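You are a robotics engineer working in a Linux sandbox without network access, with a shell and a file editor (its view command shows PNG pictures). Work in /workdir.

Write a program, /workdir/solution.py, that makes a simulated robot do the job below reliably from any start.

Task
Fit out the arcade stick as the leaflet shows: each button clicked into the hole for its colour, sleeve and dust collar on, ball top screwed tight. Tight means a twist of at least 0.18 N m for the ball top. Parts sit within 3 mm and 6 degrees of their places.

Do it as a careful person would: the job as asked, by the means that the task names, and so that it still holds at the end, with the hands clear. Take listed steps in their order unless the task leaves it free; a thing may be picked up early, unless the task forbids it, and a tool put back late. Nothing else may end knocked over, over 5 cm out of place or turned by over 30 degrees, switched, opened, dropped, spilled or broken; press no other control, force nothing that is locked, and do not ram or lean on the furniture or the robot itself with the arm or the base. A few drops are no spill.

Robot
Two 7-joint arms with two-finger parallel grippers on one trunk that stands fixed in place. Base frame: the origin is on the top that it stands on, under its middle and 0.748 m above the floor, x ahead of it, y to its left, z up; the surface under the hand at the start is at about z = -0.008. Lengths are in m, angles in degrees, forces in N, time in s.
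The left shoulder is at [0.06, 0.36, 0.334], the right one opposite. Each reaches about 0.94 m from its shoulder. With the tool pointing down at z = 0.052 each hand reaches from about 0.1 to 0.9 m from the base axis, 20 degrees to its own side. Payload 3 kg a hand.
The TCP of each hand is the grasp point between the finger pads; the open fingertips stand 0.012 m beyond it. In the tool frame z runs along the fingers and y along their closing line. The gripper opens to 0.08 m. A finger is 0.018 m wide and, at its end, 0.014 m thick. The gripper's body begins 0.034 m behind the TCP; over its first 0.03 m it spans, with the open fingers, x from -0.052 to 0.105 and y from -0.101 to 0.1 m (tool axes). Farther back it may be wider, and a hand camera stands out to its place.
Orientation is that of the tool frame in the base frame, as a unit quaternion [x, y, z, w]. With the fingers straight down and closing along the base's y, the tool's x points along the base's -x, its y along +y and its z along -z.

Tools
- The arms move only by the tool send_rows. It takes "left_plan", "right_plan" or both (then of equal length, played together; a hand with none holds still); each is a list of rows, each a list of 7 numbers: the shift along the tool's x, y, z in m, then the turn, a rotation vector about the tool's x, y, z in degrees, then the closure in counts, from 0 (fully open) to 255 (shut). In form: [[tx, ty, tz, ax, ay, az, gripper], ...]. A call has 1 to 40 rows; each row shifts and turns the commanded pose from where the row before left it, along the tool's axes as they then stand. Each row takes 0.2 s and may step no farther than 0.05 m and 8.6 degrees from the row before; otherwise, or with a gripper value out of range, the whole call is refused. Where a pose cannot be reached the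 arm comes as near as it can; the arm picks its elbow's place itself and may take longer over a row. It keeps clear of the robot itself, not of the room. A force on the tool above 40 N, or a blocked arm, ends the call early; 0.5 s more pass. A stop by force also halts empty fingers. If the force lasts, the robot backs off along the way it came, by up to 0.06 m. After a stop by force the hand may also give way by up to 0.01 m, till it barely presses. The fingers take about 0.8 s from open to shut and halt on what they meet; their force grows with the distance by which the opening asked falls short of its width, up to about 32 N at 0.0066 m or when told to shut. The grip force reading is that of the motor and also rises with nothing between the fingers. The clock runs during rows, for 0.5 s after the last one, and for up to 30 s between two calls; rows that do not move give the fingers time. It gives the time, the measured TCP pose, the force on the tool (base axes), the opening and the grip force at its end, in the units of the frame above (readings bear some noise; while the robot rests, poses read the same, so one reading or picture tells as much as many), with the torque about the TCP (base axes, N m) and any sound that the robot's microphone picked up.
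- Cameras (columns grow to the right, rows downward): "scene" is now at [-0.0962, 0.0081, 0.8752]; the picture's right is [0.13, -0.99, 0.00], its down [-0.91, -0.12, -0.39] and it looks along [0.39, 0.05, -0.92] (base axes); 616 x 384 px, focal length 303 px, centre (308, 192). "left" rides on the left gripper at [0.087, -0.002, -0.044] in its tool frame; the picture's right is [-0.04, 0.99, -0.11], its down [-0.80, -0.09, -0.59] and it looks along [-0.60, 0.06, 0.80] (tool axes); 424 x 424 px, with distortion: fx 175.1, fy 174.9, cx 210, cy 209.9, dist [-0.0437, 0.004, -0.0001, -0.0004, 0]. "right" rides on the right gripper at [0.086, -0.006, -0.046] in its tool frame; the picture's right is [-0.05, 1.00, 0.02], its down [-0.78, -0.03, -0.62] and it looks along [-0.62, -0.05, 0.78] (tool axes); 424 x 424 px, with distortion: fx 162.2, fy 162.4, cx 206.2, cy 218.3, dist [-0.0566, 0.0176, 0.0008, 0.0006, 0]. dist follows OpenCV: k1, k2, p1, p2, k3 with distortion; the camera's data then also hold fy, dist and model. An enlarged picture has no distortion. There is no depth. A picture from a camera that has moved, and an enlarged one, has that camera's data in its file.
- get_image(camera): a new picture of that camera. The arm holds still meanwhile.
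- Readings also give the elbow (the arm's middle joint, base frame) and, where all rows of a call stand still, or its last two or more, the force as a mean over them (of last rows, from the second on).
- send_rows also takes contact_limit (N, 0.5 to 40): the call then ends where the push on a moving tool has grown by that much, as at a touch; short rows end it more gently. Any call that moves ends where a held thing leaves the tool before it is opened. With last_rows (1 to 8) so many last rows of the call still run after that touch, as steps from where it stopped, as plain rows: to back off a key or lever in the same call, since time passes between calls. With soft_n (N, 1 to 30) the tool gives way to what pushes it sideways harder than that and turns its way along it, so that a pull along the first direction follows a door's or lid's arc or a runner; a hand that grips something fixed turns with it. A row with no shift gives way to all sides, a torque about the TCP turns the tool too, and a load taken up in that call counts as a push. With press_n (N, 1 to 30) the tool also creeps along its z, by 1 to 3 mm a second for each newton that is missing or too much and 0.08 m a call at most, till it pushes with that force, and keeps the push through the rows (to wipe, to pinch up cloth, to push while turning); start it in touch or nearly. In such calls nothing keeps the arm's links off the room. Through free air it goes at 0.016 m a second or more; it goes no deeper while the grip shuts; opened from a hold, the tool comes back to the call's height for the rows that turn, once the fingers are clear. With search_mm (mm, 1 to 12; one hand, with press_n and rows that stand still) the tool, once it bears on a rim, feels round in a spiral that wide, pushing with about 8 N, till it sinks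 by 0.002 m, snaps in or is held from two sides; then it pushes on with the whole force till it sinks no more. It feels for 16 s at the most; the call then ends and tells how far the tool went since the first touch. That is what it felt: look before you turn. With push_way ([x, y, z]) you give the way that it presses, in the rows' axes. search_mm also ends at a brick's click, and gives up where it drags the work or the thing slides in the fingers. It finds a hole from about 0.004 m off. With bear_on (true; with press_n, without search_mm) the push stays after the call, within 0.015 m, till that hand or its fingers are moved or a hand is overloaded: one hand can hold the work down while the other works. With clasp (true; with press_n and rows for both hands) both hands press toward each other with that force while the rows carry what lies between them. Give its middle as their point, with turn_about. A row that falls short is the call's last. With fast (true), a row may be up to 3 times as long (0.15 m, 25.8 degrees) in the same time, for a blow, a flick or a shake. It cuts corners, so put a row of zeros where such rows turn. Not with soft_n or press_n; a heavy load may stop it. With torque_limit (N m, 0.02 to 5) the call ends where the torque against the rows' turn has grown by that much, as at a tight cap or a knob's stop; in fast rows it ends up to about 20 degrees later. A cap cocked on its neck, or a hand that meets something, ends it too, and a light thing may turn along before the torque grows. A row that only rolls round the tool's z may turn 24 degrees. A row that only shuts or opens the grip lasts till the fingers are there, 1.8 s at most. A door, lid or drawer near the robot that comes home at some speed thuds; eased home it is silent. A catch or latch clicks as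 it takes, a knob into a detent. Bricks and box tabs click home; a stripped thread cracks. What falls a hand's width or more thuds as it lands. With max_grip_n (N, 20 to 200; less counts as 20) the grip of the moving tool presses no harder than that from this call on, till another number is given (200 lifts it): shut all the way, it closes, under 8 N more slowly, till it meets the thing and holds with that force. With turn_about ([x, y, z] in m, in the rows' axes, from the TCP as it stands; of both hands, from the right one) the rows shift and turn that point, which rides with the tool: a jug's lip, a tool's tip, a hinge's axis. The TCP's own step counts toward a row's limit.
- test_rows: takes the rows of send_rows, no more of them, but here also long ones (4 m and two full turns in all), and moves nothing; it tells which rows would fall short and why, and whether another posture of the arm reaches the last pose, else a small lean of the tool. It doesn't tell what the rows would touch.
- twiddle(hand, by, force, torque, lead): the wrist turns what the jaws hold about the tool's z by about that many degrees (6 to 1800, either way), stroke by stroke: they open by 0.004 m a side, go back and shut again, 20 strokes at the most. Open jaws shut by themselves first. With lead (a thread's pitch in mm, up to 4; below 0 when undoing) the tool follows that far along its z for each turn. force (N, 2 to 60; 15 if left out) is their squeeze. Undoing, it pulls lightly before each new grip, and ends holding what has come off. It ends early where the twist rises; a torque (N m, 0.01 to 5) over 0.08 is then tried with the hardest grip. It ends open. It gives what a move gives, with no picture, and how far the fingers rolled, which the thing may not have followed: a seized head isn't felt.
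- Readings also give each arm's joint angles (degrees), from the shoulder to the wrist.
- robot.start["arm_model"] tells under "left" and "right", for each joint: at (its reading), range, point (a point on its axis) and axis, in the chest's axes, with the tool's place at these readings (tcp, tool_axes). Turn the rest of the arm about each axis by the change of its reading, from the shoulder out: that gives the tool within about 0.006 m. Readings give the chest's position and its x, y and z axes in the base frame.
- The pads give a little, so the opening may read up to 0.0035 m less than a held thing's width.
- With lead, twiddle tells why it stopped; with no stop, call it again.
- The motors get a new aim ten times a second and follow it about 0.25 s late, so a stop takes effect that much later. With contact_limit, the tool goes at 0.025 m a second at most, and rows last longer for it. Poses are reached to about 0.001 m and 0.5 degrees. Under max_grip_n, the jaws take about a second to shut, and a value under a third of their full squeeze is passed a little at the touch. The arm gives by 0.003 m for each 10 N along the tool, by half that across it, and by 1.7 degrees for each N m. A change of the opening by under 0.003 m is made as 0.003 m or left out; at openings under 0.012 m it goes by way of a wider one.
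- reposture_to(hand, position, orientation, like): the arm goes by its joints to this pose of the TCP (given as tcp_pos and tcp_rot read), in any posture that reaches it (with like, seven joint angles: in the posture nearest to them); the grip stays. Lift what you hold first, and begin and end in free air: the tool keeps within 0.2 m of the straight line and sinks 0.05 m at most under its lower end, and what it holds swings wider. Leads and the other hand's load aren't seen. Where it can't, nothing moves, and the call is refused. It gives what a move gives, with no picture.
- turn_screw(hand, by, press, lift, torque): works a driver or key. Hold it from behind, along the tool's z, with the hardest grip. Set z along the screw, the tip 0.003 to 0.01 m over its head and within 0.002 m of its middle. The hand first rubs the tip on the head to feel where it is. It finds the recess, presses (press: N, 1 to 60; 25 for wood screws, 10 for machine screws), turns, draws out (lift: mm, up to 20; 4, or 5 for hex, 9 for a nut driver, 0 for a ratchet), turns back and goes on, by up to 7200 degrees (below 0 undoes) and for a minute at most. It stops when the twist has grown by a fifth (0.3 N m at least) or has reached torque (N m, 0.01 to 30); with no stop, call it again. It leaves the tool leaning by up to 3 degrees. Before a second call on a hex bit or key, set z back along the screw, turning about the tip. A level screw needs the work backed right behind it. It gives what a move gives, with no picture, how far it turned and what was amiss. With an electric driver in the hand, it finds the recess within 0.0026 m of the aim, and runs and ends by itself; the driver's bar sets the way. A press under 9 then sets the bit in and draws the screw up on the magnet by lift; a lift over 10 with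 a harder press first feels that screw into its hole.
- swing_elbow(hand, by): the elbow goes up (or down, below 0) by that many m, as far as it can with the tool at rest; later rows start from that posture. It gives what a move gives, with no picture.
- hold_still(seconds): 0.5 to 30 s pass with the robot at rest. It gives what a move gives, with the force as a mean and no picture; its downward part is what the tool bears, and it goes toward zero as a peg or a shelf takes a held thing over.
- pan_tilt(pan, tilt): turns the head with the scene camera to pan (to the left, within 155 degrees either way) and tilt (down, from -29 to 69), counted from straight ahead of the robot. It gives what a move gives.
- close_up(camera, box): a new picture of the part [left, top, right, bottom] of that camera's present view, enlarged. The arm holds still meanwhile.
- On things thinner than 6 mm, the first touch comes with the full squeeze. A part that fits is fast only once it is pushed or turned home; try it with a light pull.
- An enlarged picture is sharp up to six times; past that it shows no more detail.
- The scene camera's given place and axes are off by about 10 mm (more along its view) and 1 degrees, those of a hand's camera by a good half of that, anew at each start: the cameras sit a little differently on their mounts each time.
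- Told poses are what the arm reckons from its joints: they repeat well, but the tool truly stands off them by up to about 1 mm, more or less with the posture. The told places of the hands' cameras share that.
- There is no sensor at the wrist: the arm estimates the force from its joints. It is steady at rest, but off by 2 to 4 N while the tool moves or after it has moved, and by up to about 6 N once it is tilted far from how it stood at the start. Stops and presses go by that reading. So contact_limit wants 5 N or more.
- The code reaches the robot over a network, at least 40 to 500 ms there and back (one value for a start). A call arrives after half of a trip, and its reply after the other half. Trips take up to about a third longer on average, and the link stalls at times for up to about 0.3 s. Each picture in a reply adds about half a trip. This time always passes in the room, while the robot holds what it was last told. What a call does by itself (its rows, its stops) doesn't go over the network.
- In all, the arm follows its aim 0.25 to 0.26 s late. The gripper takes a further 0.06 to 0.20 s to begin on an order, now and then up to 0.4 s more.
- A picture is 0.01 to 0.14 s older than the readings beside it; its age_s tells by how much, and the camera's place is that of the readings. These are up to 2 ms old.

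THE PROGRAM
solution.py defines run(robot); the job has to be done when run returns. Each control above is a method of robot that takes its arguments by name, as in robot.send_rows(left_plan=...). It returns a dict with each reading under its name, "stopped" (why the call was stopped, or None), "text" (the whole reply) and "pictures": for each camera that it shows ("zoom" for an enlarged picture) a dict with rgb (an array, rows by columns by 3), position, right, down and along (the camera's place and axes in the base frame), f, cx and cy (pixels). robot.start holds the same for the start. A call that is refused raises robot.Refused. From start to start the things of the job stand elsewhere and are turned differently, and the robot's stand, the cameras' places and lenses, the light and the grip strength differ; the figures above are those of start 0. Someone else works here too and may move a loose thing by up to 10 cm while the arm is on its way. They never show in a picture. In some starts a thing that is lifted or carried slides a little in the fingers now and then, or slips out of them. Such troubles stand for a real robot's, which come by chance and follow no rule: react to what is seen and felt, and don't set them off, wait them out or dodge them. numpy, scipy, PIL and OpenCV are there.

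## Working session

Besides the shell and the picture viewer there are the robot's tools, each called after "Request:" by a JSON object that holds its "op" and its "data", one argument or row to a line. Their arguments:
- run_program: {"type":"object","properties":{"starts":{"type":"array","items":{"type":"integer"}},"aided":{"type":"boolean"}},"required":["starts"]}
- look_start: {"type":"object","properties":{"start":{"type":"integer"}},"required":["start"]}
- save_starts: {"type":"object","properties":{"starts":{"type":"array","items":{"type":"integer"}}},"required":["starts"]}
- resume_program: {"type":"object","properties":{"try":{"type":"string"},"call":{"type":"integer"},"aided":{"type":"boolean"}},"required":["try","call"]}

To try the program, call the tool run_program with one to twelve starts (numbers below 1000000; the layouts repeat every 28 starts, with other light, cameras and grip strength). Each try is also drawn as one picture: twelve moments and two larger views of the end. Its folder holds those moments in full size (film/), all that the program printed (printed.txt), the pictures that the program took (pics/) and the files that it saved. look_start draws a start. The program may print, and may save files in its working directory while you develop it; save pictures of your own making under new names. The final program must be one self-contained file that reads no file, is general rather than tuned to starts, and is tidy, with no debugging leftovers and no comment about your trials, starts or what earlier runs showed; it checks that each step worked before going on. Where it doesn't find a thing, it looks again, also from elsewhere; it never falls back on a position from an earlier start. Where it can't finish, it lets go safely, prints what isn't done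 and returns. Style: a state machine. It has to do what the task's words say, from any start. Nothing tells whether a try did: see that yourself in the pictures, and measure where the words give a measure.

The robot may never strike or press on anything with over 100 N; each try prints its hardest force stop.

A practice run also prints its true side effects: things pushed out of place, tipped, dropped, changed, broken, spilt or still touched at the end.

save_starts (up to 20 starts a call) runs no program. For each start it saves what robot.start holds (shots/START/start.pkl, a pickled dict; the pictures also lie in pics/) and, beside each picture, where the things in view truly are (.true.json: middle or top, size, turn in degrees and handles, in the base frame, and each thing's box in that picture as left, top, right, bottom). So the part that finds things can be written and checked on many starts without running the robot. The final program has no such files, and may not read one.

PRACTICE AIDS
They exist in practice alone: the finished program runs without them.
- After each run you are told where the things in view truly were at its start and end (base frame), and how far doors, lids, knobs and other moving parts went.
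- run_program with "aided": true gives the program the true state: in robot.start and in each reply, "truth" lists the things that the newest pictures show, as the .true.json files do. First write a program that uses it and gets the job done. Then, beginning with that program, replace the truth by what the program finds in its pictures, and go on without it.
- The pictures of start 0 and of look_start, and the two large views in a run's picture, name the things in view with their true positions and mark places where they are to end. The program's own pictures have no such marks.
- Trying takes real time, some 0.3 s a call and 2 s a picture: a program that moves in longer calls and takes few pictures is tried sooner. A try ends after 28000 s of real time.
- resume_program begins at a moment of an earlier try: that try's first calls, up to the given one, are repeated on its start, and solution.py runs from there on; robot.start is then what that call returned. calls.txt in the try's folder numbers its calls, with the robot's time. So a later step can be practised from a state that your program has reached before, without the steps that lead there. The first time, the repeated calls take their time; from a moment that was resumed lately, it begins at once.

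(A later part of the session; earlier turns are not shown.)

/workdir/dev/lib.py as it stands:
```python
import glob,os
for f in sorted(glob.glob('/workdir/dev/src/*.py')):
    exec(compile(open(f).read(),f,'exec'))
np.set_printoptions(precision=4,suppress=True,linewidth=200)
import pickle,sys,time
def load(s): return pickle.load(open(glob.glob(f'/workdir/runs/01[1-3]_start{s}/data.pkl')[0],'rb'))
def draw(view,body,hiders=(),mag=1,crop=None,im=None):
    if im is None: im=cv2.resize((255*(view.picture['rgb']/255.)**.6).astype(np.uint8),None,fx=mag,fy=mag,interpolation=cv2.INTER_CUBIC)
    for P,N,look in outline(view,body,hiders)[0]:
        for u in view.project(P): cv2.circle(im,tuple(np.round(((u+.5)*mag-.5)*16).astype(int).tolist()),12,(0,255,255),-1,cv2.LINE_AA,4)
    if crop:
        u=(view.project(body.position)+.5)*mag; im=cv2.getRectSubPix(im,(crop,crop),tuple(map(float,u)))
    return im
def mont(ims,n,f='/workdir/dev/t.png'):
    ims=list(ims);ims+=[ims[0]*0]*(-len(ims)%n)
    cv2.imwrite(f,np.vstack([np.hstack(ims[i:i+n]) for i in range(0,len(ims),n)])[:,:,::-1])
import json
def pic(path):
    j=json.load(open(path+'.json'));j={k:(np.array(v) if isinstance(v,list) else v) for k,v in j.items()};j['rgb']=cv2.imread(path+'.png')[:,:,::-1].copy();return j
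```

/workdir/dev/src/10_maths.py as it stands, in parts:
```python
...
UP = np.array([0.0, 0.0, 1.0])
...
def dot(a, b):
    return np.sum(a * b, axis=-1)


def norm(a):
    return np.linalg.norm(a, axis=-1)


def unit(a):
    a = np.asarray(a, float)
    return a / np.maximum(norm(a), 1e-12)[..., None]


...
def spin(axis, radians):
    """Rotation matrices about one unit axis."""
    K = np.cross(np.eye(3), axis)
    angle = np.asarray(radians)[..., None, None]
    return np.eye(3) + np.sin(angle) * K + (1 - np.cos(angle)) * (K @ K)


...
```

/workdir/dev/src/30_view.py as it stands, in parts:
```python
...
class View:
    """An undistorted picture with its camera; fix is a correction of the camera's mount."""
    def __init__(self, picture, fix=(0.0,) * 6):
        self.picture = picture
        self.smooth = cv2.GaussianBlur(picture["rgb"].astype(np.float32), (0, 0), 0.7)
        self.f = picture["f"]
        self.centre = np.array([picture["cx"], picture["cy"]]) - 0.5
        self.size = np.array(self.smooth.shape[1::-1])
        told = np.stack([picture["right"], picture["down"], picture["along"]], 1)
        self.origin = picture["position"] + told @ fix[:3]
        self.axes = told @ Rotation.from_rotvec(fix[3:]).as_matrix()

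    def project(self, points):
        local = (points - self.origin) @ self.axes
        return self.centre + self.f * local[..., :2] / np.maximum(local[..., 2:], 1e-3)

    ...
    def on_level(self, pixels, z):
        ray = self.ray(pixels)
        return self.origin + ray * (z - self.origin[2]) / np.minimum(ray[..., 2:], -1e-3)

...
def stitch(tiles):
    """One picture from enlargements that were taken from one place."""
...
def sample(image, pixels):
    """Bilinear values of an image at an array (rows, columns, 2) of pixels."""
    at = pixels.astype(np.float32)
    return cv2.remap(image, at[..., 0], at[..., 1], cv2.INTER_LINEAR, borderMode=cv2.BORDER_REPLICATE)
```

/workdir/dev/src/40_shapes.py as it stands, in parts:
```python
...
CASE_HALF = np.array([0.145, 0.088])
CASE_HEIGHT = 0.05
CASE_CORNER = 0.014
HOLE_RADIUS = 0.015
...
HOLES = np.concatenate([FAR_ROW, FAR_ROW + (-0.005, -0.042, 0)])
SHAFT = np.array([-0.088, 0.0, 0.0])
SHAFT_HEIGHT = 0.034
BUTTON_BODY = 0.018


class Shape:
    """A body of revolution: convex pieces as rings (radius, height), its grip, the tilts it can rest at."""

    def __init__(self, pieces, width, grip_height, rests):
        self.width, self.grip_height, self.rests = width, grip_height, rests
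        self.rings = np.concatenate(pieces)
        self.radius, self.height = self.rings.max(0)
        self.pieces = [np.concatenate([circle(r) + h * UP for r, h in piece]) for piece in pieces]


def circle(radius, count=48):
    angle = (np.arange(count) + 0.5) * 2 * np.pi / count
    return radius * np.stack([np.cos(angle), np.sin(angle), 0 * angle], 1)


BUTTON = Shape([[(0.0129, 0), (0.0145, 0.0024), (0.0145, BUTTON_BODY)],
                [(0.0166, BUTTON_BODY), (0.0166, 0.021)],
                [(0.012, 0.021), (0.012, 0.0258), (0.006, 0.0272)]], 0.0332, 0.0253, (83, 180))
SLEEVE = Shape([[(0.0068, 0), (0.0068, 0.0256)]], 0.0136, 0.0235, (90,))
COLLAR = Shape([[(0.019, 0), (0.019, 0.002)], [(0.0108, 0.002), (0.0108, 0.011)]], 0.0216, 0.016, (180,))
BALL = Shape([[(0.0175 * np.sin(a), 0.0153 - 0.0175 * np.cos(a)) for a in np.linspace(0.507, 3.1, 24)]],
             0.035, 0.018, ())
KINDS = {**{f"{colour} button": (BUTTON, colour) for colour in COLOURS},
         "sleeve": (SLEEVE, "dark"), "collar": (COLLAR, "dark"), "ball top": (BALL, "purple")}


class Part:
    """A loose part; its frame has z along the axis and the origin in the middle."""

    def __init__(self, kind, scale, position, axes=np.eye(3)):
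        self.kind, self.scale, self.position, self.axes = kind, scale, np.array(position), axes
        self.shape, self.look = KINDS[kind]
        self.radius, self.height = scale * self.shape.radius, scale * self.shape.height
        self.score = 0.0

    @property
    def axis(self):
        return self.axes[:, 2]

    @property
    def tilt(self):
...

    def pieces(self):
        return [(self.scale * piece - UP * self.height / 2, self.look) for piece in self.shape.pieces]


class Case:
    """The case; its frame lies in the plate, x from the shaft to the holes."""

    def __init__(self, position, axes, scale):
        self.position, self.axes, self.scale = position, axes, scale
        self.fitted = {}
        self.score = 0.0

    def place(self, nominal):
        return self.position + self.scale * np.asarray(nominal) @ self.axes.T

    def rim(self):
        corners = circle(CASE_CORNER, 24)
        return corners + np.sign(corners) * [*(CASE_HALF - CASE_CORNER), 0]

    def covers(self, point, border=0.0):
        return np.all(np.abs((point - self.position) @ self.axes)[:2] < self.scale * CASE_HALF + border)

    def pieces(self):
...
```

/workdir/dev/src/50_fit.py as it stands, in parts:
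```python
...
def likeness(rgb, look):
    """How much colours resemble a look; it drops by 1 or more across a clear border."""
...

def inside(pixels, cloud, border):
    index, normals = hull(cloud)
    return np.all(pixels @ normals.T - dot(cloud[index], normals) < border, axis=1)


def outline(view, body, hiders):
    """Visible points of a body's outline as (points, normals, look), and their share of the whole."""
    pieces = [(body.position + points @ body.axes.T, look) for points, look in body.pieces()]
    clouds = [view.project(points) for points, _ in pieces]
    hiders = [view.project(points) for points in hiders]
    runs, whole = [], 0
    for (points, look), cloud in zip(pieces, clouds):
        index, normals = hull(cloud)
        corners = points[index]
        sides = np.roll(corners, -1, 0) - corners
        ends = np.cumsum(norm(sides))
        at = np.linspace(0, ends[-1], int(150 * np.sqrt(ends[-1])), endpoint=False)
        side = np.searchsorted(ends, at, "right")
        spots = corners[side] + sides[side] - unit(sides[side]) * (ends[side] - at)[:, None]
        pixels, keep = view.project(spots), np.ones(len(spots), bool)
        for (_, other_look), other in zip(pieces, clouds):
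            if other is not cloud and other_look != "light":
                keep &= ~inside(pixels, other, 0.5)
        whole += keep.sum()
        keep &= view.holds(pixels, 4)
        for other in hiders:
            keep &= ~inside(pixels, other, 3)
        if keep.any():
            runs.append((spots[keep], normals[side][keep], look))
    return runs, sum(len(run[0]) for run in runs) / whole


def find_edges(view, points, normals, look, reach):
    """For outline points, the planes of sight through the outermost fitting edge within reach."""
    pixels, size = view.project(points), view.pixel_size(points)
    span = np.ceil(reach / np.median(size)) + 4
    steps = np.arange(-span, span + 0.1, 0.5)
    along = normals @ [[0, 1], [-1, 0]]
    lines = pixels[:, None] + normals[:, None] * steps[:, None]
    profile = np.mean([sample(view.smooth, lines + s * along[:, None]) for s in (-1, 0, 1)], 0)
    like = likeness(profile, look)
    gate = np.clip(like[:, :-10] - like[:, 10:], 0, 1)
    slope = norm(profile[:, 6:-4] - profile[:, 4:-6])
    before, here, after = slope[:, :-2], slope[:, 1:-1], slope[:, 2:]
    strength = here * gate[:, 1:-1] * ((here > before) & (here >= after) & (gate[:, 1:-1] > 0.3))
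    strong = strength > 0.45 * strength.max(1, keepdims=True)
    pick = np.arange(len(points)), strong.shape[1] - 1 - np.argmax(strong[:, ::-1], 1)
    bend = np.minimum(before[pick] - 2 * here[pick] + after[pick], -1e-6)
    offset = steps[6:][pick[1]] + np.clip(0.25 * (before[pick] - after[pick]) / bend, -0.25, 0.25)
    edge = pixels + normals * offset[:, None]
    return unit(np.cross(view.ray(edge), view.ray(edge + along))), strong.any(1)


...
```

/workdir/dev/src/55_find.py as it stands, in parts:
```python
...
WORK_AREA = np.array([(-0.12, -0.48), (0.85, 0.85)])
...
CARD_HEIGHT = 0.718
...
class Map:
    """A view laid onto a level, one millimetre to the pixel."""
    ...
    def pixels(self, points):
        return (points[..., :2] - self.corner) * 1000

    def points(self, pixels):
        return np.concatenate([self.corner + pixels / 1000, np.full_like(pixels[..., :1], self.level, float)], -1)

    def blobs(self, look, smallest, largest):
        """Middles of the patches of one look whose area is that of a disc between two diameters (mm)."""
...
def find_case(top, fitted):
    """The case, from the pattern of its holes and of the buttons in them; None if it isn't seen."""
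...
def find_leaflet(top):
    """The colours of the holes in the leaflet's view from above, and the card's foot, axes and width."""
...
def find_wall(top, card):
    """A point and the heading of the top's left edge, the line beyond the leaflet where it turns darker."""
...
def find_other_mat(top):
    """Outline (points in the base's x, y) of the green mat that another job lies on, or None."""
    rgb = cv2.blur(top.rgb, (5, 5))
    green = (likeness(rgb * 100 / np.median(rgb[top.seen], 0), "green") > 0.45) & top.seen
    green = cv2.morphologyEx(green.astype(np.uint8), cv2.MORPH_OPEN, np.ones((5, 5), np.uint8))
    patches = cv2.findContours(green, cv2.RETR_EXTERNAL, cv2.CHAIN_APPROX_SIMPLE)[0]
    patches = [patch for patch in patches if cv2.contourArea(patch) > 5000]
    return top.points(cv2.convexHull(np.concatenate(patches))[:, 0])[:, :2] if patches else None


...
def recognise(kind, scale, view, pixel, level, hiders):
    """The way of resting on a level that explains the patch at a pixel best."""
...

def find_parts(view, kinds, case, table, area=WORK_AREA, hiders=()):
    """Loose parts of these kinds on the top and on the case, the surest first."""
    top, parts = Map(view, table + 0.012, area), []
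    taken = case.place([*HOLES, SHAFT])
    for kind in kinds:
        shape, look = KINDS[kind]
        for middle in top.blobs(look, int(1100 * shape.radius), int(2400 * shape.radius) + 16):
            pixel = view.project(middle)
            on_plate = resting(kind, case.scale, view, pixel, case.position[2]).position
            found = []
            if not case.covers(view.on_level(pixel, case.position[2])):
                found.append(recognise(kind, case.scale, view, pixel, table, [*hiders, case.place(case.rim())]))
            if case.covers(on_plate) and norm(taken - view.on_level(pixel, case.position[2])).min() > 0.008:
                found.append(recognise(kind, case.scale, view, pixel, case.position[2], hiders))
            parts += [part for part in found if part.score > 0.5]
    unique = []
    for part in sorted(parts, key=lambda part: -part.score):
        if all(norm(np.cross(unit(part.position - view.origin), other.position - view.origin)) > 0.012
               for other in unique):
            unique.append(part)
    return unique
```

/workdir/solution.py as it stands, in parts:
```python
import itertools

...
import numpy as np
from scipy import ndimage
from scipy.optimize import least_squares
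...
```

View /workdir/dev/t.png

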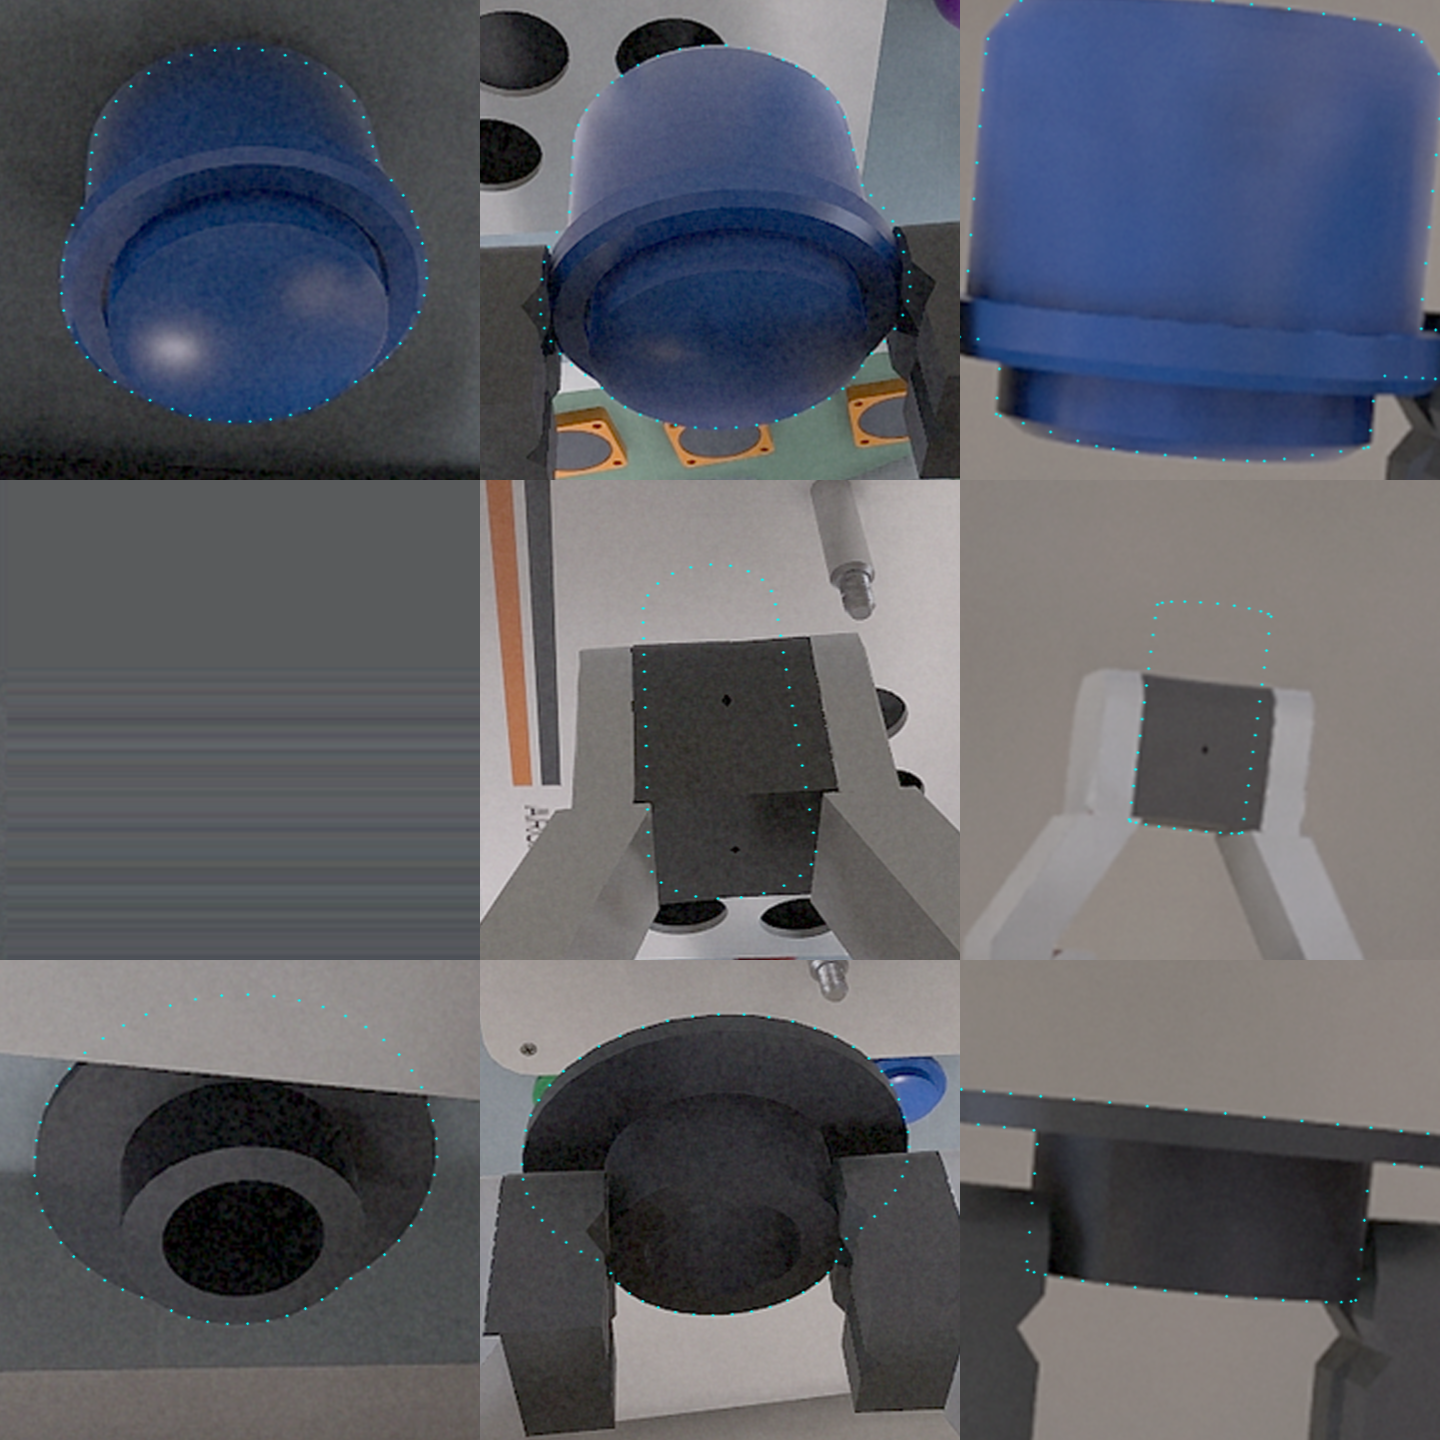

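```bash
cd /workdir/dev; python - <<'E'
p='/workdir/dev/src/40_shapes.py';s=open(p).read()
a=s.index('class Shape:');b=s.index('KINDS =')
s=s[:a]+'''def circle(radius, count=48):
    angle = (np.arange(count) + 0.5) * 2 * np.pi / count
    return radius * np.stack([np.cos(angle), np.sin(angle), 0 * angle], 1)


class Shape:
    """A body of revolution, made of convex pieces that are given as rings (radius, height).

    bores are the rings of its openings, rests the tilts other than upright that it can lie at;
    width and grip_height tell the jaws' gap and the TCP's height when it is taken.
    """

    def __init__(self, pieces, bores, rests, width, grip_height):
        self.bores, self.rests, self.width, self.grip_height = bores, rests, width, grip_height
        self.rings = np.concatenate(pieces)
        self.radius, self.height = self.rings.max(0)
        self.pieces = [np.concatenate([circle(r) + h * UP for r, h in piece]) for piece in pieces]


BUTTON = Shape([[(0.0131, 0), (0.0147, 0.0024), (0.0147, BUTTON_BODY)],
                [(0.0166, BUTTON_BODY), (0.0166, 0.0202), (0.0153, 0.0212)],
                [(0.012, 0.0212), (0.012, 0.0258), (0.006, 0.0273)]],
               bores=[], rests=[83, 180], width=0.0332, grip_height=0.0253)
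SLEEVE = Shape([[(0.0068, 0), (0.0068, 0.0256)]],
               bores=[(0.0049, 0), (0.0049, 0.0256)], rests=[90], width=0.0136, grip_height=0.0235)
COLLAR = Shape([[(0.019, 0), (0.019, 0.002)], [(0.0108, 0.002), (0.0108, 0.011)]],
               bores=[(0.0072, 0), (0.0072, 0.011)], rests=[180], width=0.0216, grip_height=0.016)
BALL = Shape([[(0.0175 * np.sin(a), 0.0153 - 0.0175 * np.cos(a)) for a in np.linspace(0.507, 3.1, 24)]],
             bores=[(0.0033, 0)], rests=[], width=0.035, grip_height=0.019)
'''+s[b:]
s=s.replace('''    def pieces(self):
        return [(self.scale * piece - UP * self.height / 2, self.look) for piece in self.shape.pieces]
''','''    def pieces(self):
        return [(self.foot + self.scale * piece @ self.axes.T, self.look) for piece in self.shape.pieces]

    def marks(self, eye):
        """The openings that face an eye."""
        rims = [(self.foot + self.scale * (circle(r) + h * UP) @ self.axes.T, h) for r, h in self.shape.bores]
        return [(rim, "dark") for rim, h in rims if unit(eye - rim[0]) @ self.axis * (1 if h else -1) > 0.3]

    def moved(self, shift, turn=np.eye(3)):
        """The same part after a turn about the origin and a shift."""
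        return Part(self.kind, self.scale, shift + turn @ self.position, turn @ self.axes)
''')
a=s.index('''    def pieces(self):
        stripe''')
s=s[:a]+'''    def pieces(self):
        return [(self.place(piece + HOLES[index] - BUTTON_BODY * UP), colour)
                for index, colour in self.fitted.items() for piece in BUTTON.pieces[1:]]

    def marks(self, eye):
        holes = [circle(HOLE_RADIUS) + hole for index, hole in enumerate(HOLES) if index not in self.fitted]
        return [(self.rim(), "light")] + [(self.place(points), "dark") for points in [STRIPE, *holes]]
'''
s=s.replace("return corners + np.sign(corners) * [*(CASE_HALF - CASE_CORNER), 0]","return self.place(corners + np.sign(corners) * [*(CASE_HALF - CASE_CORNER), 0])")
s=s.replace("SHAFT = np","STRIPE = np.array([(x, y, 0) for x in (-0.1175, 0.028) for y in (-0.0663, -0.0609)])\nSHAFT = np")
open(p,'w').write(s)

p='/workdir/dev/src/50_fit.py';s=open(p).read()
s=s.replace('''    pieces = [(body.position + points @ body.axes.T, look) for points, look in body.pieces()]
    clouds = [view.project(points) for points, _ in pieces]
''','''    pieces, marks = body.pieces(), body.marks(view.origin)
    clouds = [view.project(points) for points, _ in pieces + marks]
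''').replace("in zip(pieces, clouds):\n        index","in zip(pieces + marks, clouds):\n        index").replace('''        for (_, other_look), other in zip(pieces, clouds):
            if other is not cloud and other_look != "light":
''','''        for other in clouds[:len(pieces)]:
            if other is not cloud:
''').replace('''    profile = np.mean([sample(view.smooth, lines + s * along[:, None]) for s in (-1, 0, 1)], 0)
''','''    sideways = np.linspace(-1, 1, 7) * 0.0009 / np.median(size)
    profile = np.mean([sample(view.smooth, lines + s * along[:, None]) for s in sideways], 0)
''').replace('''    gate = np.clip(like[:, :-10] - like[:, 10:], 0, 1)
''','''    gate = np.clip(like[:, 1:-11] - like[:, 11:-1] + 0.3, 0, 1)
''').replace("strength = here * gate[:, 1:-1] * ((here > before) & (here >= after) & (gate[:, 1:-1] > 0.3))","strength = here * gate * ((here > before) & (here >= after) & (here > 1.8))")
s=s.replace('''def inside(pixels, cloud, border):
''','''def inside(pixels, cloud, border):
    if np.any(pixels.min(0) > cloud.max(0) + border) or np.any(pixels.max(0) < cloud.min(0) - border):
        return np.zeros(len(pixels), bool)
''')
open(p,'w').write(s)

p='/workdir/dev/src/30_view.py';s=open(p).read()
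s=s.replace('''        self.smooth = cv2.GaussianBlur(picture["rgb"].astype(np.float32), (0, 0), 0.7)
''','').replace("self.smooth.shape[1::-1]",'picture["rgb"].shape[1::-1]').replace('''    def project(self''','''    @functools.cached_property
    def smooth(self):
        return cv2.GaussianBlur(self.picture["rgb"].astype(np.float32), (0, 0), 0.7)

    def project(self''')
open(p,'w').write(s)

p='/workdir/dev/src/55_find.py';s=open(p).read()
a=s.index('def find_parts')
s=s[:a]+'''def find_parts(view, room, area=WORK_AREA, hiders=()):
    """Loose parts on the top and on the case, the surest first."""
    case, plate = room.case, room.case.position[2]
    top, parts = Map(view, room.table + 0.012, area), []
    for kind in room.wanted:
        shape, look = KINDS[kind]
        for middle in top.blobs(look, int(1100 * shape.radius), int(2400 * shape.radius) + 22):
            pixel = view.project(middle)
            on_plate = view.on_level(pixel, plate + (0.004 if shape is BUTTON else 0))
            gaps = norm(case.place([*HOLES, SHAFT]) - on_plate)
            ways = []
            if not case.covers(on_plate) and room.in_sight(view.origin, middle + 0.01 * UP):
                ways.append((room.table, [*hiders, case.rim()]))
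            if case.covers(view.on_level(pixel, plate + shape.height / 2)) and gaps.min() > 0.008:
                ways.append((plate, hiders))
            if shape is BUTTON and gaps[:-1].min() < 0.015 and gaps.argmin() not in case.fitted:
                ways.append((plate - case.scale * BUTTON_BODY + UNCLICKED, [*hiders]))
            parts += [recognise(kind, case.scale, view, pixel, *way) for way in ways]
    for part in parts:
        part.score -= 0.3 * room.foreign(part.position)
    unique = []
    for part in sorted(parts, key=lambda part: -part.score):
        ray = unit(part.position - view.origin)
        if part.score > 0.55 and all(norm(np.cross(ray, other.position - view.origin)) > 0.012 for other in unique):
            unique.append(part)
    return unique
'''
s=s.replace('"green") > 0.45)','"green") > 0.3)')
open(p,'w').write(s)
E
sed -i 's/^import itertools/import functools\nimport itertools/; s/^from scipy import ndimage$//' src/00_head.py
cat > src/00_head.py <<'E'
"""Fits out the arcade stick: eight buttons, then sleeve, dust collar and ball top.

The job is a state machine (class Job, at the end). Before it come the tools that it uses:
the arms' kinematics, the fitting of outlines in pictures, a model of the room and a planner.
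"""
import copy
import functools
import itertools
from collections import namedtuple

import cv2
import numpy as np
from scipy.optimize import least_squares
from scipy.sparse.csgraph import dijkstra
from scipy.spatial.transform import Rotation
E
sed -i 's/^BUTTON_BODY = 0.018/BUTTON_BODY = 0.018\nUNCLICKED = 0.0013/' src/40_shapes.py
cat > src/60_room.py <<'E'
# ---------------------------------------------------------------- the room


def box(low, high, origin=np.zeros(3), axes=np.eye(3), corner=0.0, pad=0.0):
    """A solid between two corners in a frame, its upright edges rounded and its faces padded."""
    low, high = np.array(low, float), np.array(high, float)
    return np.concatenate([origin + axes @ (low + high) / 2, axes.ravel(), (high - low) / 2, [corner, pad]])


def post(foot, radius, height, axes=np.eye(3), pad=0.0):
    return box((-radius, -radius, 0), (radius, radius, height), foot, axes, radius, pad)


def distances(points, solids):
    """Signed distances (..., solids) from points to solids."""
    solids = np.array(solids, np.float32)
    axes, half, corner = solids[:, 3:12].reshape(-1, 3, 3), solids[:, 12:15], solids[:, 15]
    flat = np.reshape(points, (-1, 3)).astype(np.float32)
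    x, y, z = (np.abs(flat @ axes[..., i].T - dot(solids[:, :3], axes[..., i])) - half[:, i] for i in range(3))

    def beyond(a, b):
        return np.sqrt(np.maximum(a, 0) ** 2 + np.maximum(b, 0) ** 2) + np.minimum(np.maximum(a, b), 0)

    gaps = beyond(beyond(x + corner, y + corner) - corner, z) - solids[:, 16]
    return gaps.reshape(*np.shape(points)[:-1], len(solids))


def trunk(shoulders):
    """The robot's mast and the pedestals of its arms."""
    solids = [post(-0.02 * UP, 0.055, 0.07), post(np.zeros(3), 0.025, 1.0),
              box((-0.03, -0.03, 0.05), (0.075, 0.03, 0.12)), box((-0.2, -0.1, 0.8), (0.02, 0.1, 1.0))]
    for shoulder in shoulders:
        foot = shoulder * (1, 1, 0)
        solids += [box((-0.155, -0.092, -0.02), (0.075, 0.092, 0.025), foot, corner=0.05),
                   box((-0.14, -0.072, 0), (0.07, 0.072, 0.11), foot, corner=0.065), post(foot, 0.058, 0.22)]
    return solids


class Room:
    """What is known of the things round the robot; doubt is how far their places may be off."""

    def __init__(self, shoulders):
        self.trunk = trunk(shoulders)
        self.case = self.card = self.wall = self.other_mat = None
        self.parts = []
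        self.on_shaft = []
        self.wanted = list(KINDS)
        self.doubt = 0.03

    @property
    def table(self):
        return self.case.position[2] - self.case.scale * CASE_HEIGHT

    def support(self, point):
        return self.case.position[2] if self.case.covers(point) else self.table

    def foreign(self, point):
        """Whether a point lies well within the other job's mat."""
        if self.other_mat is None:
            return False
        return cv2.pointPolygonTest(self.other_mat.astype(np.float32), point[:2].tolist(), True) > 0.015

    def seat(self, kind, hole=None):
        """A part as it is to end."""
        if hole is None:
            foot = SHAFT + UP * (SHAFT_SHOULDER if KINDS[kind][0] is BALL else 0)
        else:
            foot = HOLES[hole] - BUTTON_BODY * UP
        return Part(kind, self.case.scale, self.case.place(foot + UP * KINDS[kind][0].height / 2))

    def furniture(self):
        """The trunk, the walls, the leaflet and the other job, which gets the more room the farther in."""
        (foot, axes, width), (edge, heading) = self.card, self.wall
        square = spin(UP, heading)
        solids = [box((-1, 0, -1), (1, 1, 2), edge, square, pad=0.012 + self.doubt),
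                  box((FARTHEST, -2, -1), (2, 2, 2)),
                  box((0, -width / 2, -0.02), (0.12, width / 2, CARD_HEIGHT * width), foot, axes, pad=0.006 + self.doubt)]
        if self.other_mat is not None:
            corner = square @ [*(self.other_mat @ square[:2, :2]).max(0), self.table]
            solids += [box((-0.3, -1, -0.1), (0, -inset, height), corner, square)
                       for inset, height in ((0.025, 0.005), (0.09, 0.025), (0.16, 0.1))]
            solids.append(box((-0.04, -1, -0.1), (0.3, -0.14, 0.3), corner, square, pad=self.doubt))
        return self.trunk + solids

    def work(self, without=None):
        """The top, the case with what is on it, and the loose parts."""
        case, k, pad = self.case, self.case.scale, self.doubt
        half = k * CASE_HALF
        solids = [box((-2, -2, -1), (2, 2, self.table), pad=pad),
                  box((*-half, -0.1), (*half, 0), case.position, case.axes, k * CASE_CORNER, pad),
                  post(case.place(SHAFT), k * SHAFT_RADIUS, k * SHAFT_HEIGHT, pad=pad)]
        for hole in case.fitted:
            solids += [post(case.place(HOLES[hole]), k * radius, k * (height - BUTTON_BODY))
                       for radius, height in BUTTON.rings[[4, 7]]]
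        for part in self.parts + [self.seat(kind) for kind in self.on_shaft]:
            if part is not without:
                solids.append(post(part.foot, part.radius, part.height, part.axes, 0.002 + pad))
        return solids

    def in_sight(self, eye, points, more=()):
        """Whether neither the furniture nor more solids stand between an eye and the points."""
        shares = np.linspace(0, 1, 48)[:-1] ** 2 * 0.85
        along = points[..., None, :] + (eye - points)[..., None, :] * shares[:, None]
        return distances(along, [*self.furniture(), *more]).min((-1, -2)) > 0
E
sed -i 's/^SHAFT_HEIGHT = 0.034/SHAFT_RADIUS = 0.0045\nSHAFT_SHOULDER = 0.026\nSHAFT_HEIGHT = 0.034/' src/40_shapes.py
sed -i 's/^WORK_AREA = \(.*\)$/WORK_AREA = \1\nFARTHEST = 0.71/' src/55_find.py
cat >> lib.py <<'E'
def mkroom(v):
    r=Room([np.array([.06,.36,.334]),np.array([.06,-.36,.334])]);r.case=find_case(Map(v,.045),{});top=Map(v,r.table)
    r.colours,r.card=find_leaflet(top);r.wall=find_wall(top,r.card);r.other_mat=find_other_mat(top);r.doubt=0;return r,top
STARTS=[*range(12),12,14,19,21,22,23]
E
cat > t_find.py <<'E'
from lib import *
ims=[]
for s in STARTS:
    d=load(s);t0=time.time()
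    v=View(stitch(d['tiles']));r,top=mkroom(v);w,a=r.wall;m=r.other_mat;t2=time.time()
    P=find_parts(v,r)
    print(s,round(time.time()-t2,1),' '.join('%s%s%d'%(p.kind[:2],'/%d/'%p.tilt if p.tilt>1 else '',100*p.score) for p in P))
    im=(255*(top.rgb/255)**.7).astype(np.uint8).copy();I=lambda p:tuple(top.pixels(np.array(p)).astype(int).tolist())
    for x in np.arange(-.4,.4,.04): cv2.circle(im,I(w+x*np.array([np.cos(a),np.sin(a),0])),4,(255,0,0),-1)
    if m is not None: cv2.polylines(im,[top.pixels(m).astype(int)],True,(255,255,0),3)
    for p in P: cv2.circle(im,I(p.position),30,(255,0,255),3)
    ims.append(cv2.resize(im[::-1,::-1].transpose(1,0,2),None,fx=.3,fy=.3,interpolation=cv2.INTER_AREA))
mont(ims,5)
E
python t_find.py 2>&1 | tail -20
```

```text
0 2.7 gr90 re85 bl82 gr81 ye80 re80 sl65 sl/90/64 sl60 sl60 sl/90/59
1 2.5 sl100 re93 ye91 bl91 ba90 gr90 ye82 sl/90/72 sl72 sl63 sl63 sl/90/58 sl/90/56 sl/90/56 sl/90/56
2 2.9 sl100 co100 ba98 ye93 bl89 ye88 bl85 re84 re82 gr72 sl64 sl/90/57 sl55
3 2.5 sl100 co97 ye91 ye91 bl85 gr83 gr83 re83 sl/90/65 sl/90/60 sl/90/60 co60 sl/90/58 sl/90/56 co/180/55 sl55
4 2.7 co100 ye86 re83 bl83 bl78 ye77 sl70 sl/90/58 sl/90/56 sl55
5 3.9 co100 ba96 bl90 gr88 re86 ye/83/83 gr80 sl/90/76 re75 sl/90/67 sl63 sl/90/63 sl59 sl59 sl/90/58 gr/83/57 sl56 sl/90/56 sl/90/56 gr/83/55
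6 3.1 sl100 co100 gr90 re87 bl85 re83 ba79 ye79 sl77 sl/90/65 sl/90/65 sl/90/60 sl/90/58 sl/90/58 co57 sl56
7 5.3 co100 co100 co100 bl90 ye90 gr89 ye85 re74 sl72 sl/90/71 sl/90/70 sl70 sl70 sl70 sl/90/69 sl/90/69 co68 co68 sl68 sl65 sl65 co64 sl63 sl/90/63 co62 sl61 sl61 sl/90/60 sl/90/60 sl/90/60 sl60 sl59 sl59 sl59 co57 sl/90/56 sl/90/56 sl/90/56 sl/90/56 sl/90/56 co55 sl55
8 2.4 sl100 bl97 gr92 ye90 re89 bl87 gr85 re82 sl80 sl/90/63 sl/90/62 co60 sl58 sl/90/58 sl/90/55
9 4.7 sl100 ba94 re91 bl88 ye84 gr83 bl78 sl75 sl73 sl71 gr70 sl/90/66 sl64 co64 sl/90/63 sl/90/63 gr/83/63 sl62 sl60 sl/90/59 sl/90/59 sl/90/59 gr/83/58 sl/90/57 re/83/56
10 3.7 re100 sl100 co100 ye88 gr88 ba83 gr82 re82 bl81 bl77 co69 co69 sl/90/67 sl/90/65 sl/90/65 sl/90/61 sl/90/59 sl/90/59 sl/90/59 sl/90/59 sl/90/57 sl55 sl/90/55
11 2.6 sl100 bl94 ye90 ba87 gr85 gr82 bl81 sl/90/62 sl/90/62 sl/90/61 sl60 sl56 sl/90/55 co55
12 4.8 sl100 co100 ye90 bl89 re89 gr87 gr86 ye85 re85 ba84 bl81 sl/90/80 re/83/69 sl68 co66 sl/90/65 sl/90/65 co64 sl63 sl63 sl/90/63 sl/90/63 sl/90/63 sl/90/63 sl61 sl61 sl61 sl61 sl/90/60 sl/90/60 sl/90/60 sl/90/60 sl/90/58 sl/90/58 sl/90/58 sl57 co56 sl/90/56 sl/90/56 sl/90/56 sl/90/56 sl/90/56 sl/90/56 sl/90/56 sl/90/56 co55
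14 2.6 sl100 ye97 bl96 ba94 bl89 re86 gr85 gr76 sl/90/71 sl/90/64 sl63 sl62 sl/90/62 sl57
19 2.8 ye95 co92 re91 bl90 gr86 bl85 re80 gr75 sl/90/72 sl/90/68 co66 sl/90/66 sl/90/66 sl/90/63 sl/90/63 sl62 sl/90/59
21 2.6 sl100 co100 ba98 re91 bl90 ye90 re85 gr/83/80 bl/83/75 sl60 ye/83/58 sl/90/57 sl/90/57 sl55
22 2.7 bl100 sl100 ye98 ye88 re86 re84 gr81 sl79 gr78 co64 sl/90/63 sl/90/63 sl/90/60 sl/90/58 sl/90/58
23 6.9 sl100 co100 gr92 ye92 ba91 bl85 re85 gr80 sl80 sl/90/77 sl76 sl76 re74 sl73 sl/90/73 sl69 sl67 sl67 sl65 sl65 sl/90/64 sl/90/62 sl/90/62 sl/90/62 sl60 sl60 sl/90/60 sl/90/60 sl/90/60 sl/90/60 sl/90/60 sl/90/60 sl/90/60 sl/90/60 co/180/59 sl58 sl/90/58 sl/90/58 sl/90/58 sl/90/58 sl/90/58 sl/90/58 sl/90/58 sl56 sl56 gr/83/55 sl/90/55 sl/90/55 sl/90/55 sl/90/55 sl/90/55 sl/90/55 sl/90/55 sl/90/55
```

View /workdir/dev/t.png

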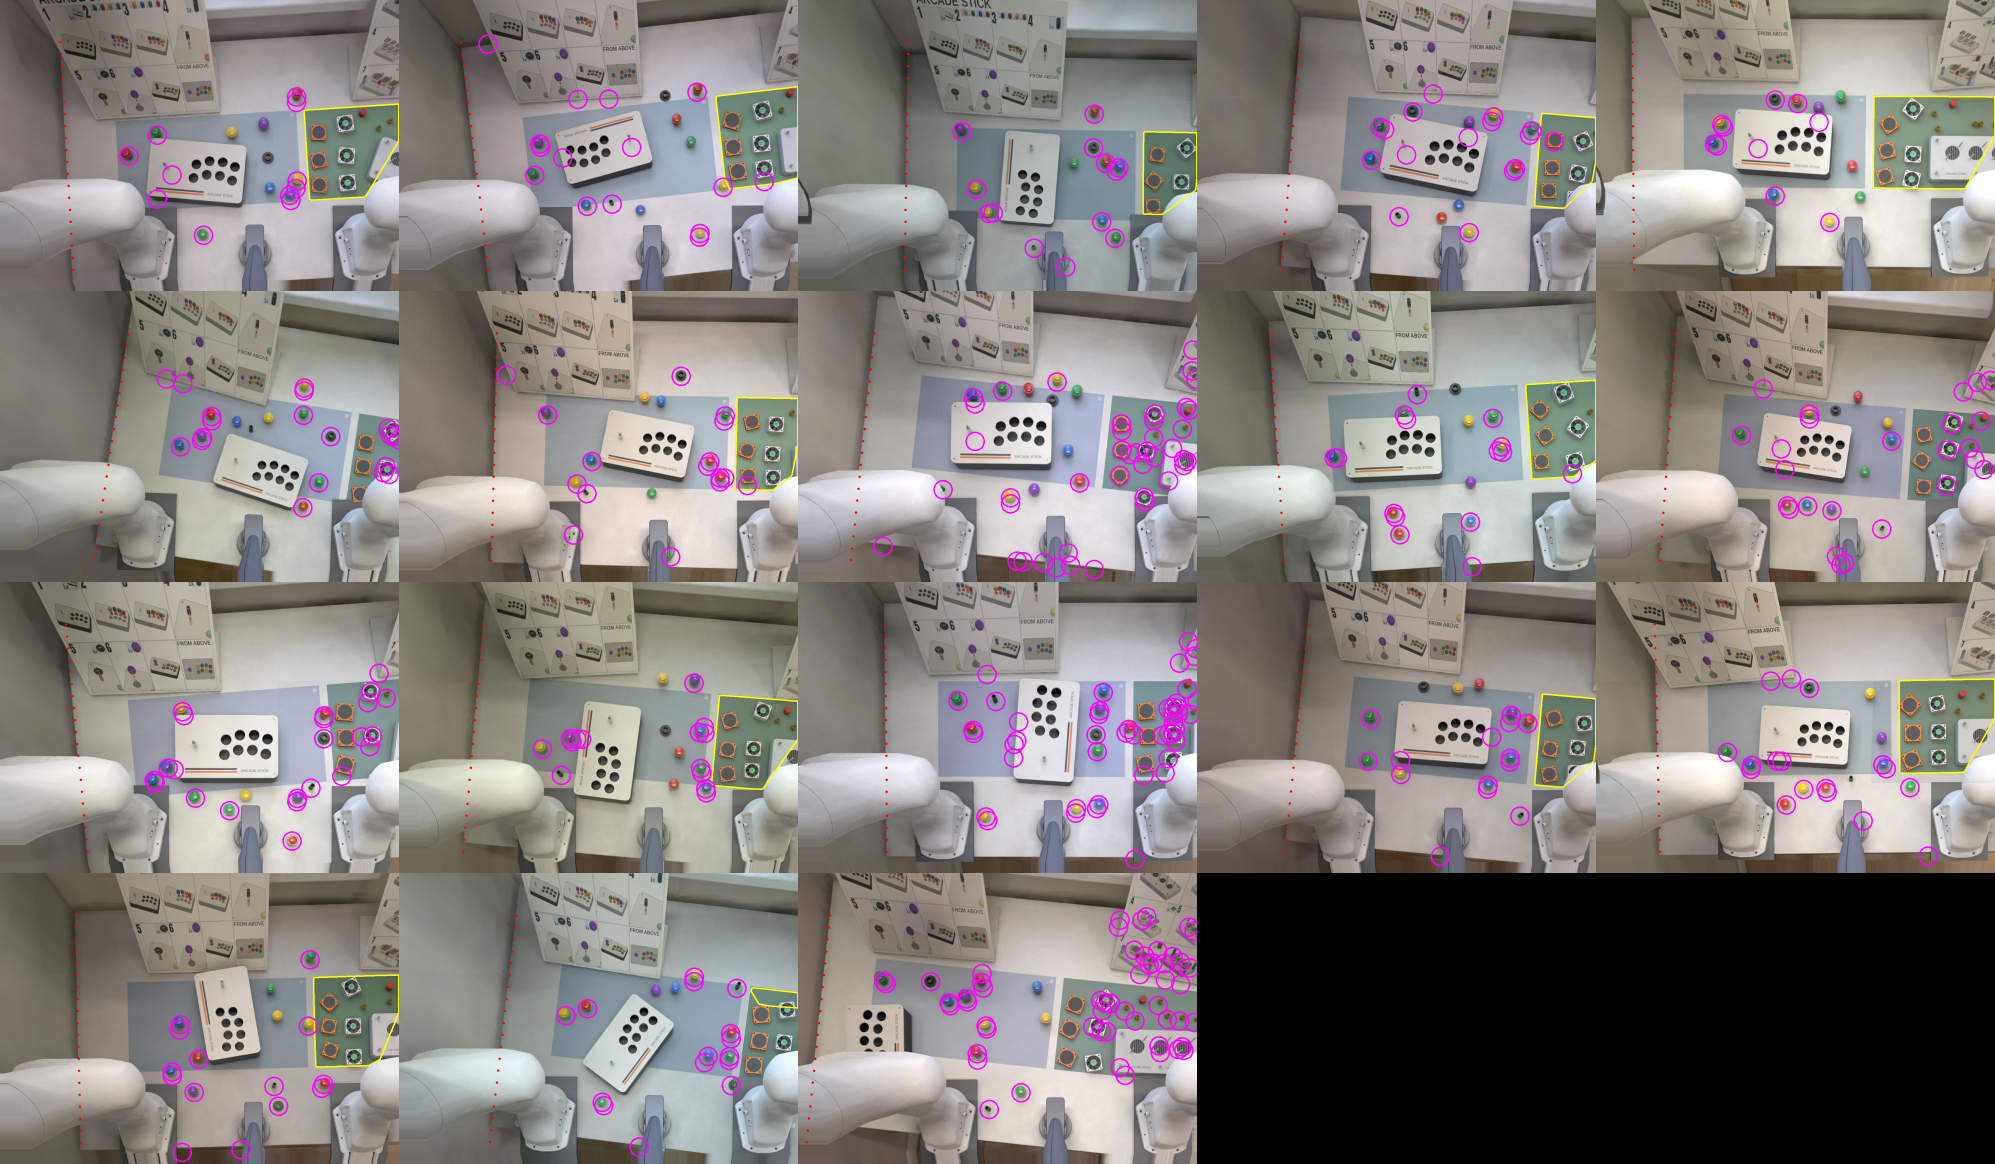

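```bash
cd /workdir/dev; python - <<'E'
p='/workdir/dev/src/60_room.py';s=open(p).read()
s=s.replace('''post(np.zeros(3), 0.025, 1.0),
              box((-0.03, -0.03, 0.05), (0.075, 0.03, 0.12)), box((-0.2, -0.1, 0.8), (0.02, 0.1, 1.0))]''','''box((-0.03, -0.03, 0.05), (0.075, 0.03, 0.12)),
              post(0.1 * UP, 0.022, 0.9, spin([0, 1, 0], -0.22))]''')
s=s.replace("self.wanted = list(KINDS)","self.wanted = {kind: 2 if shape is BUTTON else 1 for kind, (shape, _) in KINDS.items()}")
open(p,'w').write(s)
p='/workdir/dev/src/55_find.py';s=open(p).read()
s=s.replace('''    green = (likeness(rgb * 100 / np.median(rgb[top.seen], 0), "green") > 0.3) & top.seen
''','''    rgb /= np.percentile(rgb[top.seen][::50], 85, axis=0)
    green = (rgb[..., 1] > 1.18 * rgb[..., 0]) & (rgb[..., 1] > 1.06 * rgb[..., 2]) & top.seen
''')
s=s.replace("    for kind in room.wanted:\n","    for kind in [kind for kind, count in room.wanted.items() if count]:\n")
a=s.index("    unique = []\n")
s=s[:a]+'''    return surest([part for part in parts if part.score > 0.5], room.wanted)


def surest(parts, wanted):
    """The best of the parts that don't overlap, no more of each kind than there are."""
    kept = []
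    for part in sorted(parts, key=lambda part: -part.score):
        apart = all(norm((part.position - other.position)[:2]) > 0.85 * (part.radius + other.radius) for other in kept)
        if apart and sum(other.kind == part.kind for other in kept) < wanted[part.kind]:
            kept.append(part)
    return kept
'''
open(p,'w').write(s)
p='/workdir/dev/src/50_fit.py';s=open(p).read()
s=s.replace("(here > 1.8))","(here > 1.2 + 0.025 * profile[:, 6:-6].max(-1)))")
open(p,'w').write(s)
E
python t_find.py 2>&1 | tail -20
```

```text
0 3.3 co100 gr90 sl88 re85 ye83 ba82 bl82 gr81 ye80 re80 bl76
1 2.8 sl100 co100 re93 ye91 bl91 ba90 gr90 re90 gr89 ye82 bl78
2 3.0 sl100 co100 ba98 ye93 bl89 ye88 bl85 re84 re82 gr75 gr70
3 2.9 sl100 co97 ye91 ye91 re89 ba85 bl85 gr83 gr83 re83 bl82
4 3.7 co100 ba93 ye86 gr85 re83 bl83 re82 bl78 ye77 gr71 sl/90/54
5 4.2 sl100 co100 ba96 bl90 bl90 gr88 re86 ye/83/83 ye82 gr80 re75
6 3.5 sl100 co100 bl90 gr90 re87 bl85 re83 ye82 ba79 ye79 gr75
7 5.9 co100 gr91 bl90 ye90 gr89 ba89 bl86 re85 ye85 re74 sl/90/71
8 2.7 sl100 co100 bl97 ba94 ye92 gr92 ye90 re89 bl87 gr85 re82
9 5.1 sl100 co100 ba94 re91 ye90 bl88 ye84 gr83 re79 bl78 gr77
10 3.8 re100 sl100 co100 ye89 ye88 gr88 ba83 re82 bl81 gr78 bl77
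11 3.2 sl100 co100 ye94 bl94 ye90 ba87 gr85 re82 bl81 gr80 re77
12 5.2 sl100 co100 ye90 re89 gr87 bl87 gr86 re85 ye83 ba82 bl80
14 3.0 sl100 co100 ye97 bl96 ba94 ye94 re90 bl89 re86 gr85 gr76
19 3.1 sl100 ba96 ye96 ye95 co92 re91 bl90 gr86 bl85 re80 gr75
21 3.0 sl100 co100 ba98 ye93 re91 bl90 ye90 gr86 re85 gr/83/80 bl/83/75
22 3.0 bl100 bl100 sl100 ye98 ba94 ye88 re86 re84 gr81 gr78
23 5.0 sl100 co100 ye94 ba91 gr90 bl90 ye90 bl85 re85 gr80 re74
```

```bash
cd /workdir/dev; cat > t2.py <<'E'
from lib import *
ims=[]
for s in STARTS:
    d=load(s);v=View(stitch(d['tiles']));r,top=mkroom(v)
    f=[t for t in d['truth'] if 'filter' in t['name']][0]['centre'];T=[t for t in d['truth'] if 'case' in t['name']][0];off=r.case.position-T['centre'];off[2]=0
    rgb=cv2.blur(top.rgb,(5,5));rgb/=np.percentile(rgb[top.seen][::50],85,axis=0)
    u=top.pixels(f+off+[-.04,-.045,0]).astype(int);c=rgb[u[1],u[0]]
    print(s,r.other_mat is not None and round(cv2.contourArea(r.other_mat.astype('f')),3),np.round(c[1]/c[[0,2]],2),end=' | ')
    if s not in (0,5,7,21,22): continue
    P=find_parts(v,r)
    P=[p for p in P if p.tilt>1 or (p.kind=='sleeve' and p.score<.95)]
    if s==22:
        t=[t for t in d['truth'] if 'collar' in t['name']];m=Map(v,r.table+.012).blobs('dark',20,67);m=m[norm(m-[.14,-.265,0]).argmin()]
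        P.append(recognise('collar',r.case.scale,v,v.project(m),r.table,[]))
    for p in P:
        im=draw(v,p,mag=3.5,crop=260);cv2.putText(im,'%d %.2f'%(s,p.score),(2,16),0,.6,(255,255,255),1);ims.append(im)
mont(ims,6)
E
python t2.py
```

```text
Traceback (most recent call last):
  File "/workdir/dev/t2.py", line 5, in <module>
    f=[t for t in d['truth'] if 'filter' in t['name']][0]['centre'];T=[t for t in d['truth'] if 'case' in t['name']][0];off=r.case.position-T['centre'];off[2]=0
      ~~~~~~~~~~~~~~~~~~~~~~~~~~~~~~~~~~~~~~~~~~~~~~~~^^^
IndexError: list index out of range
```

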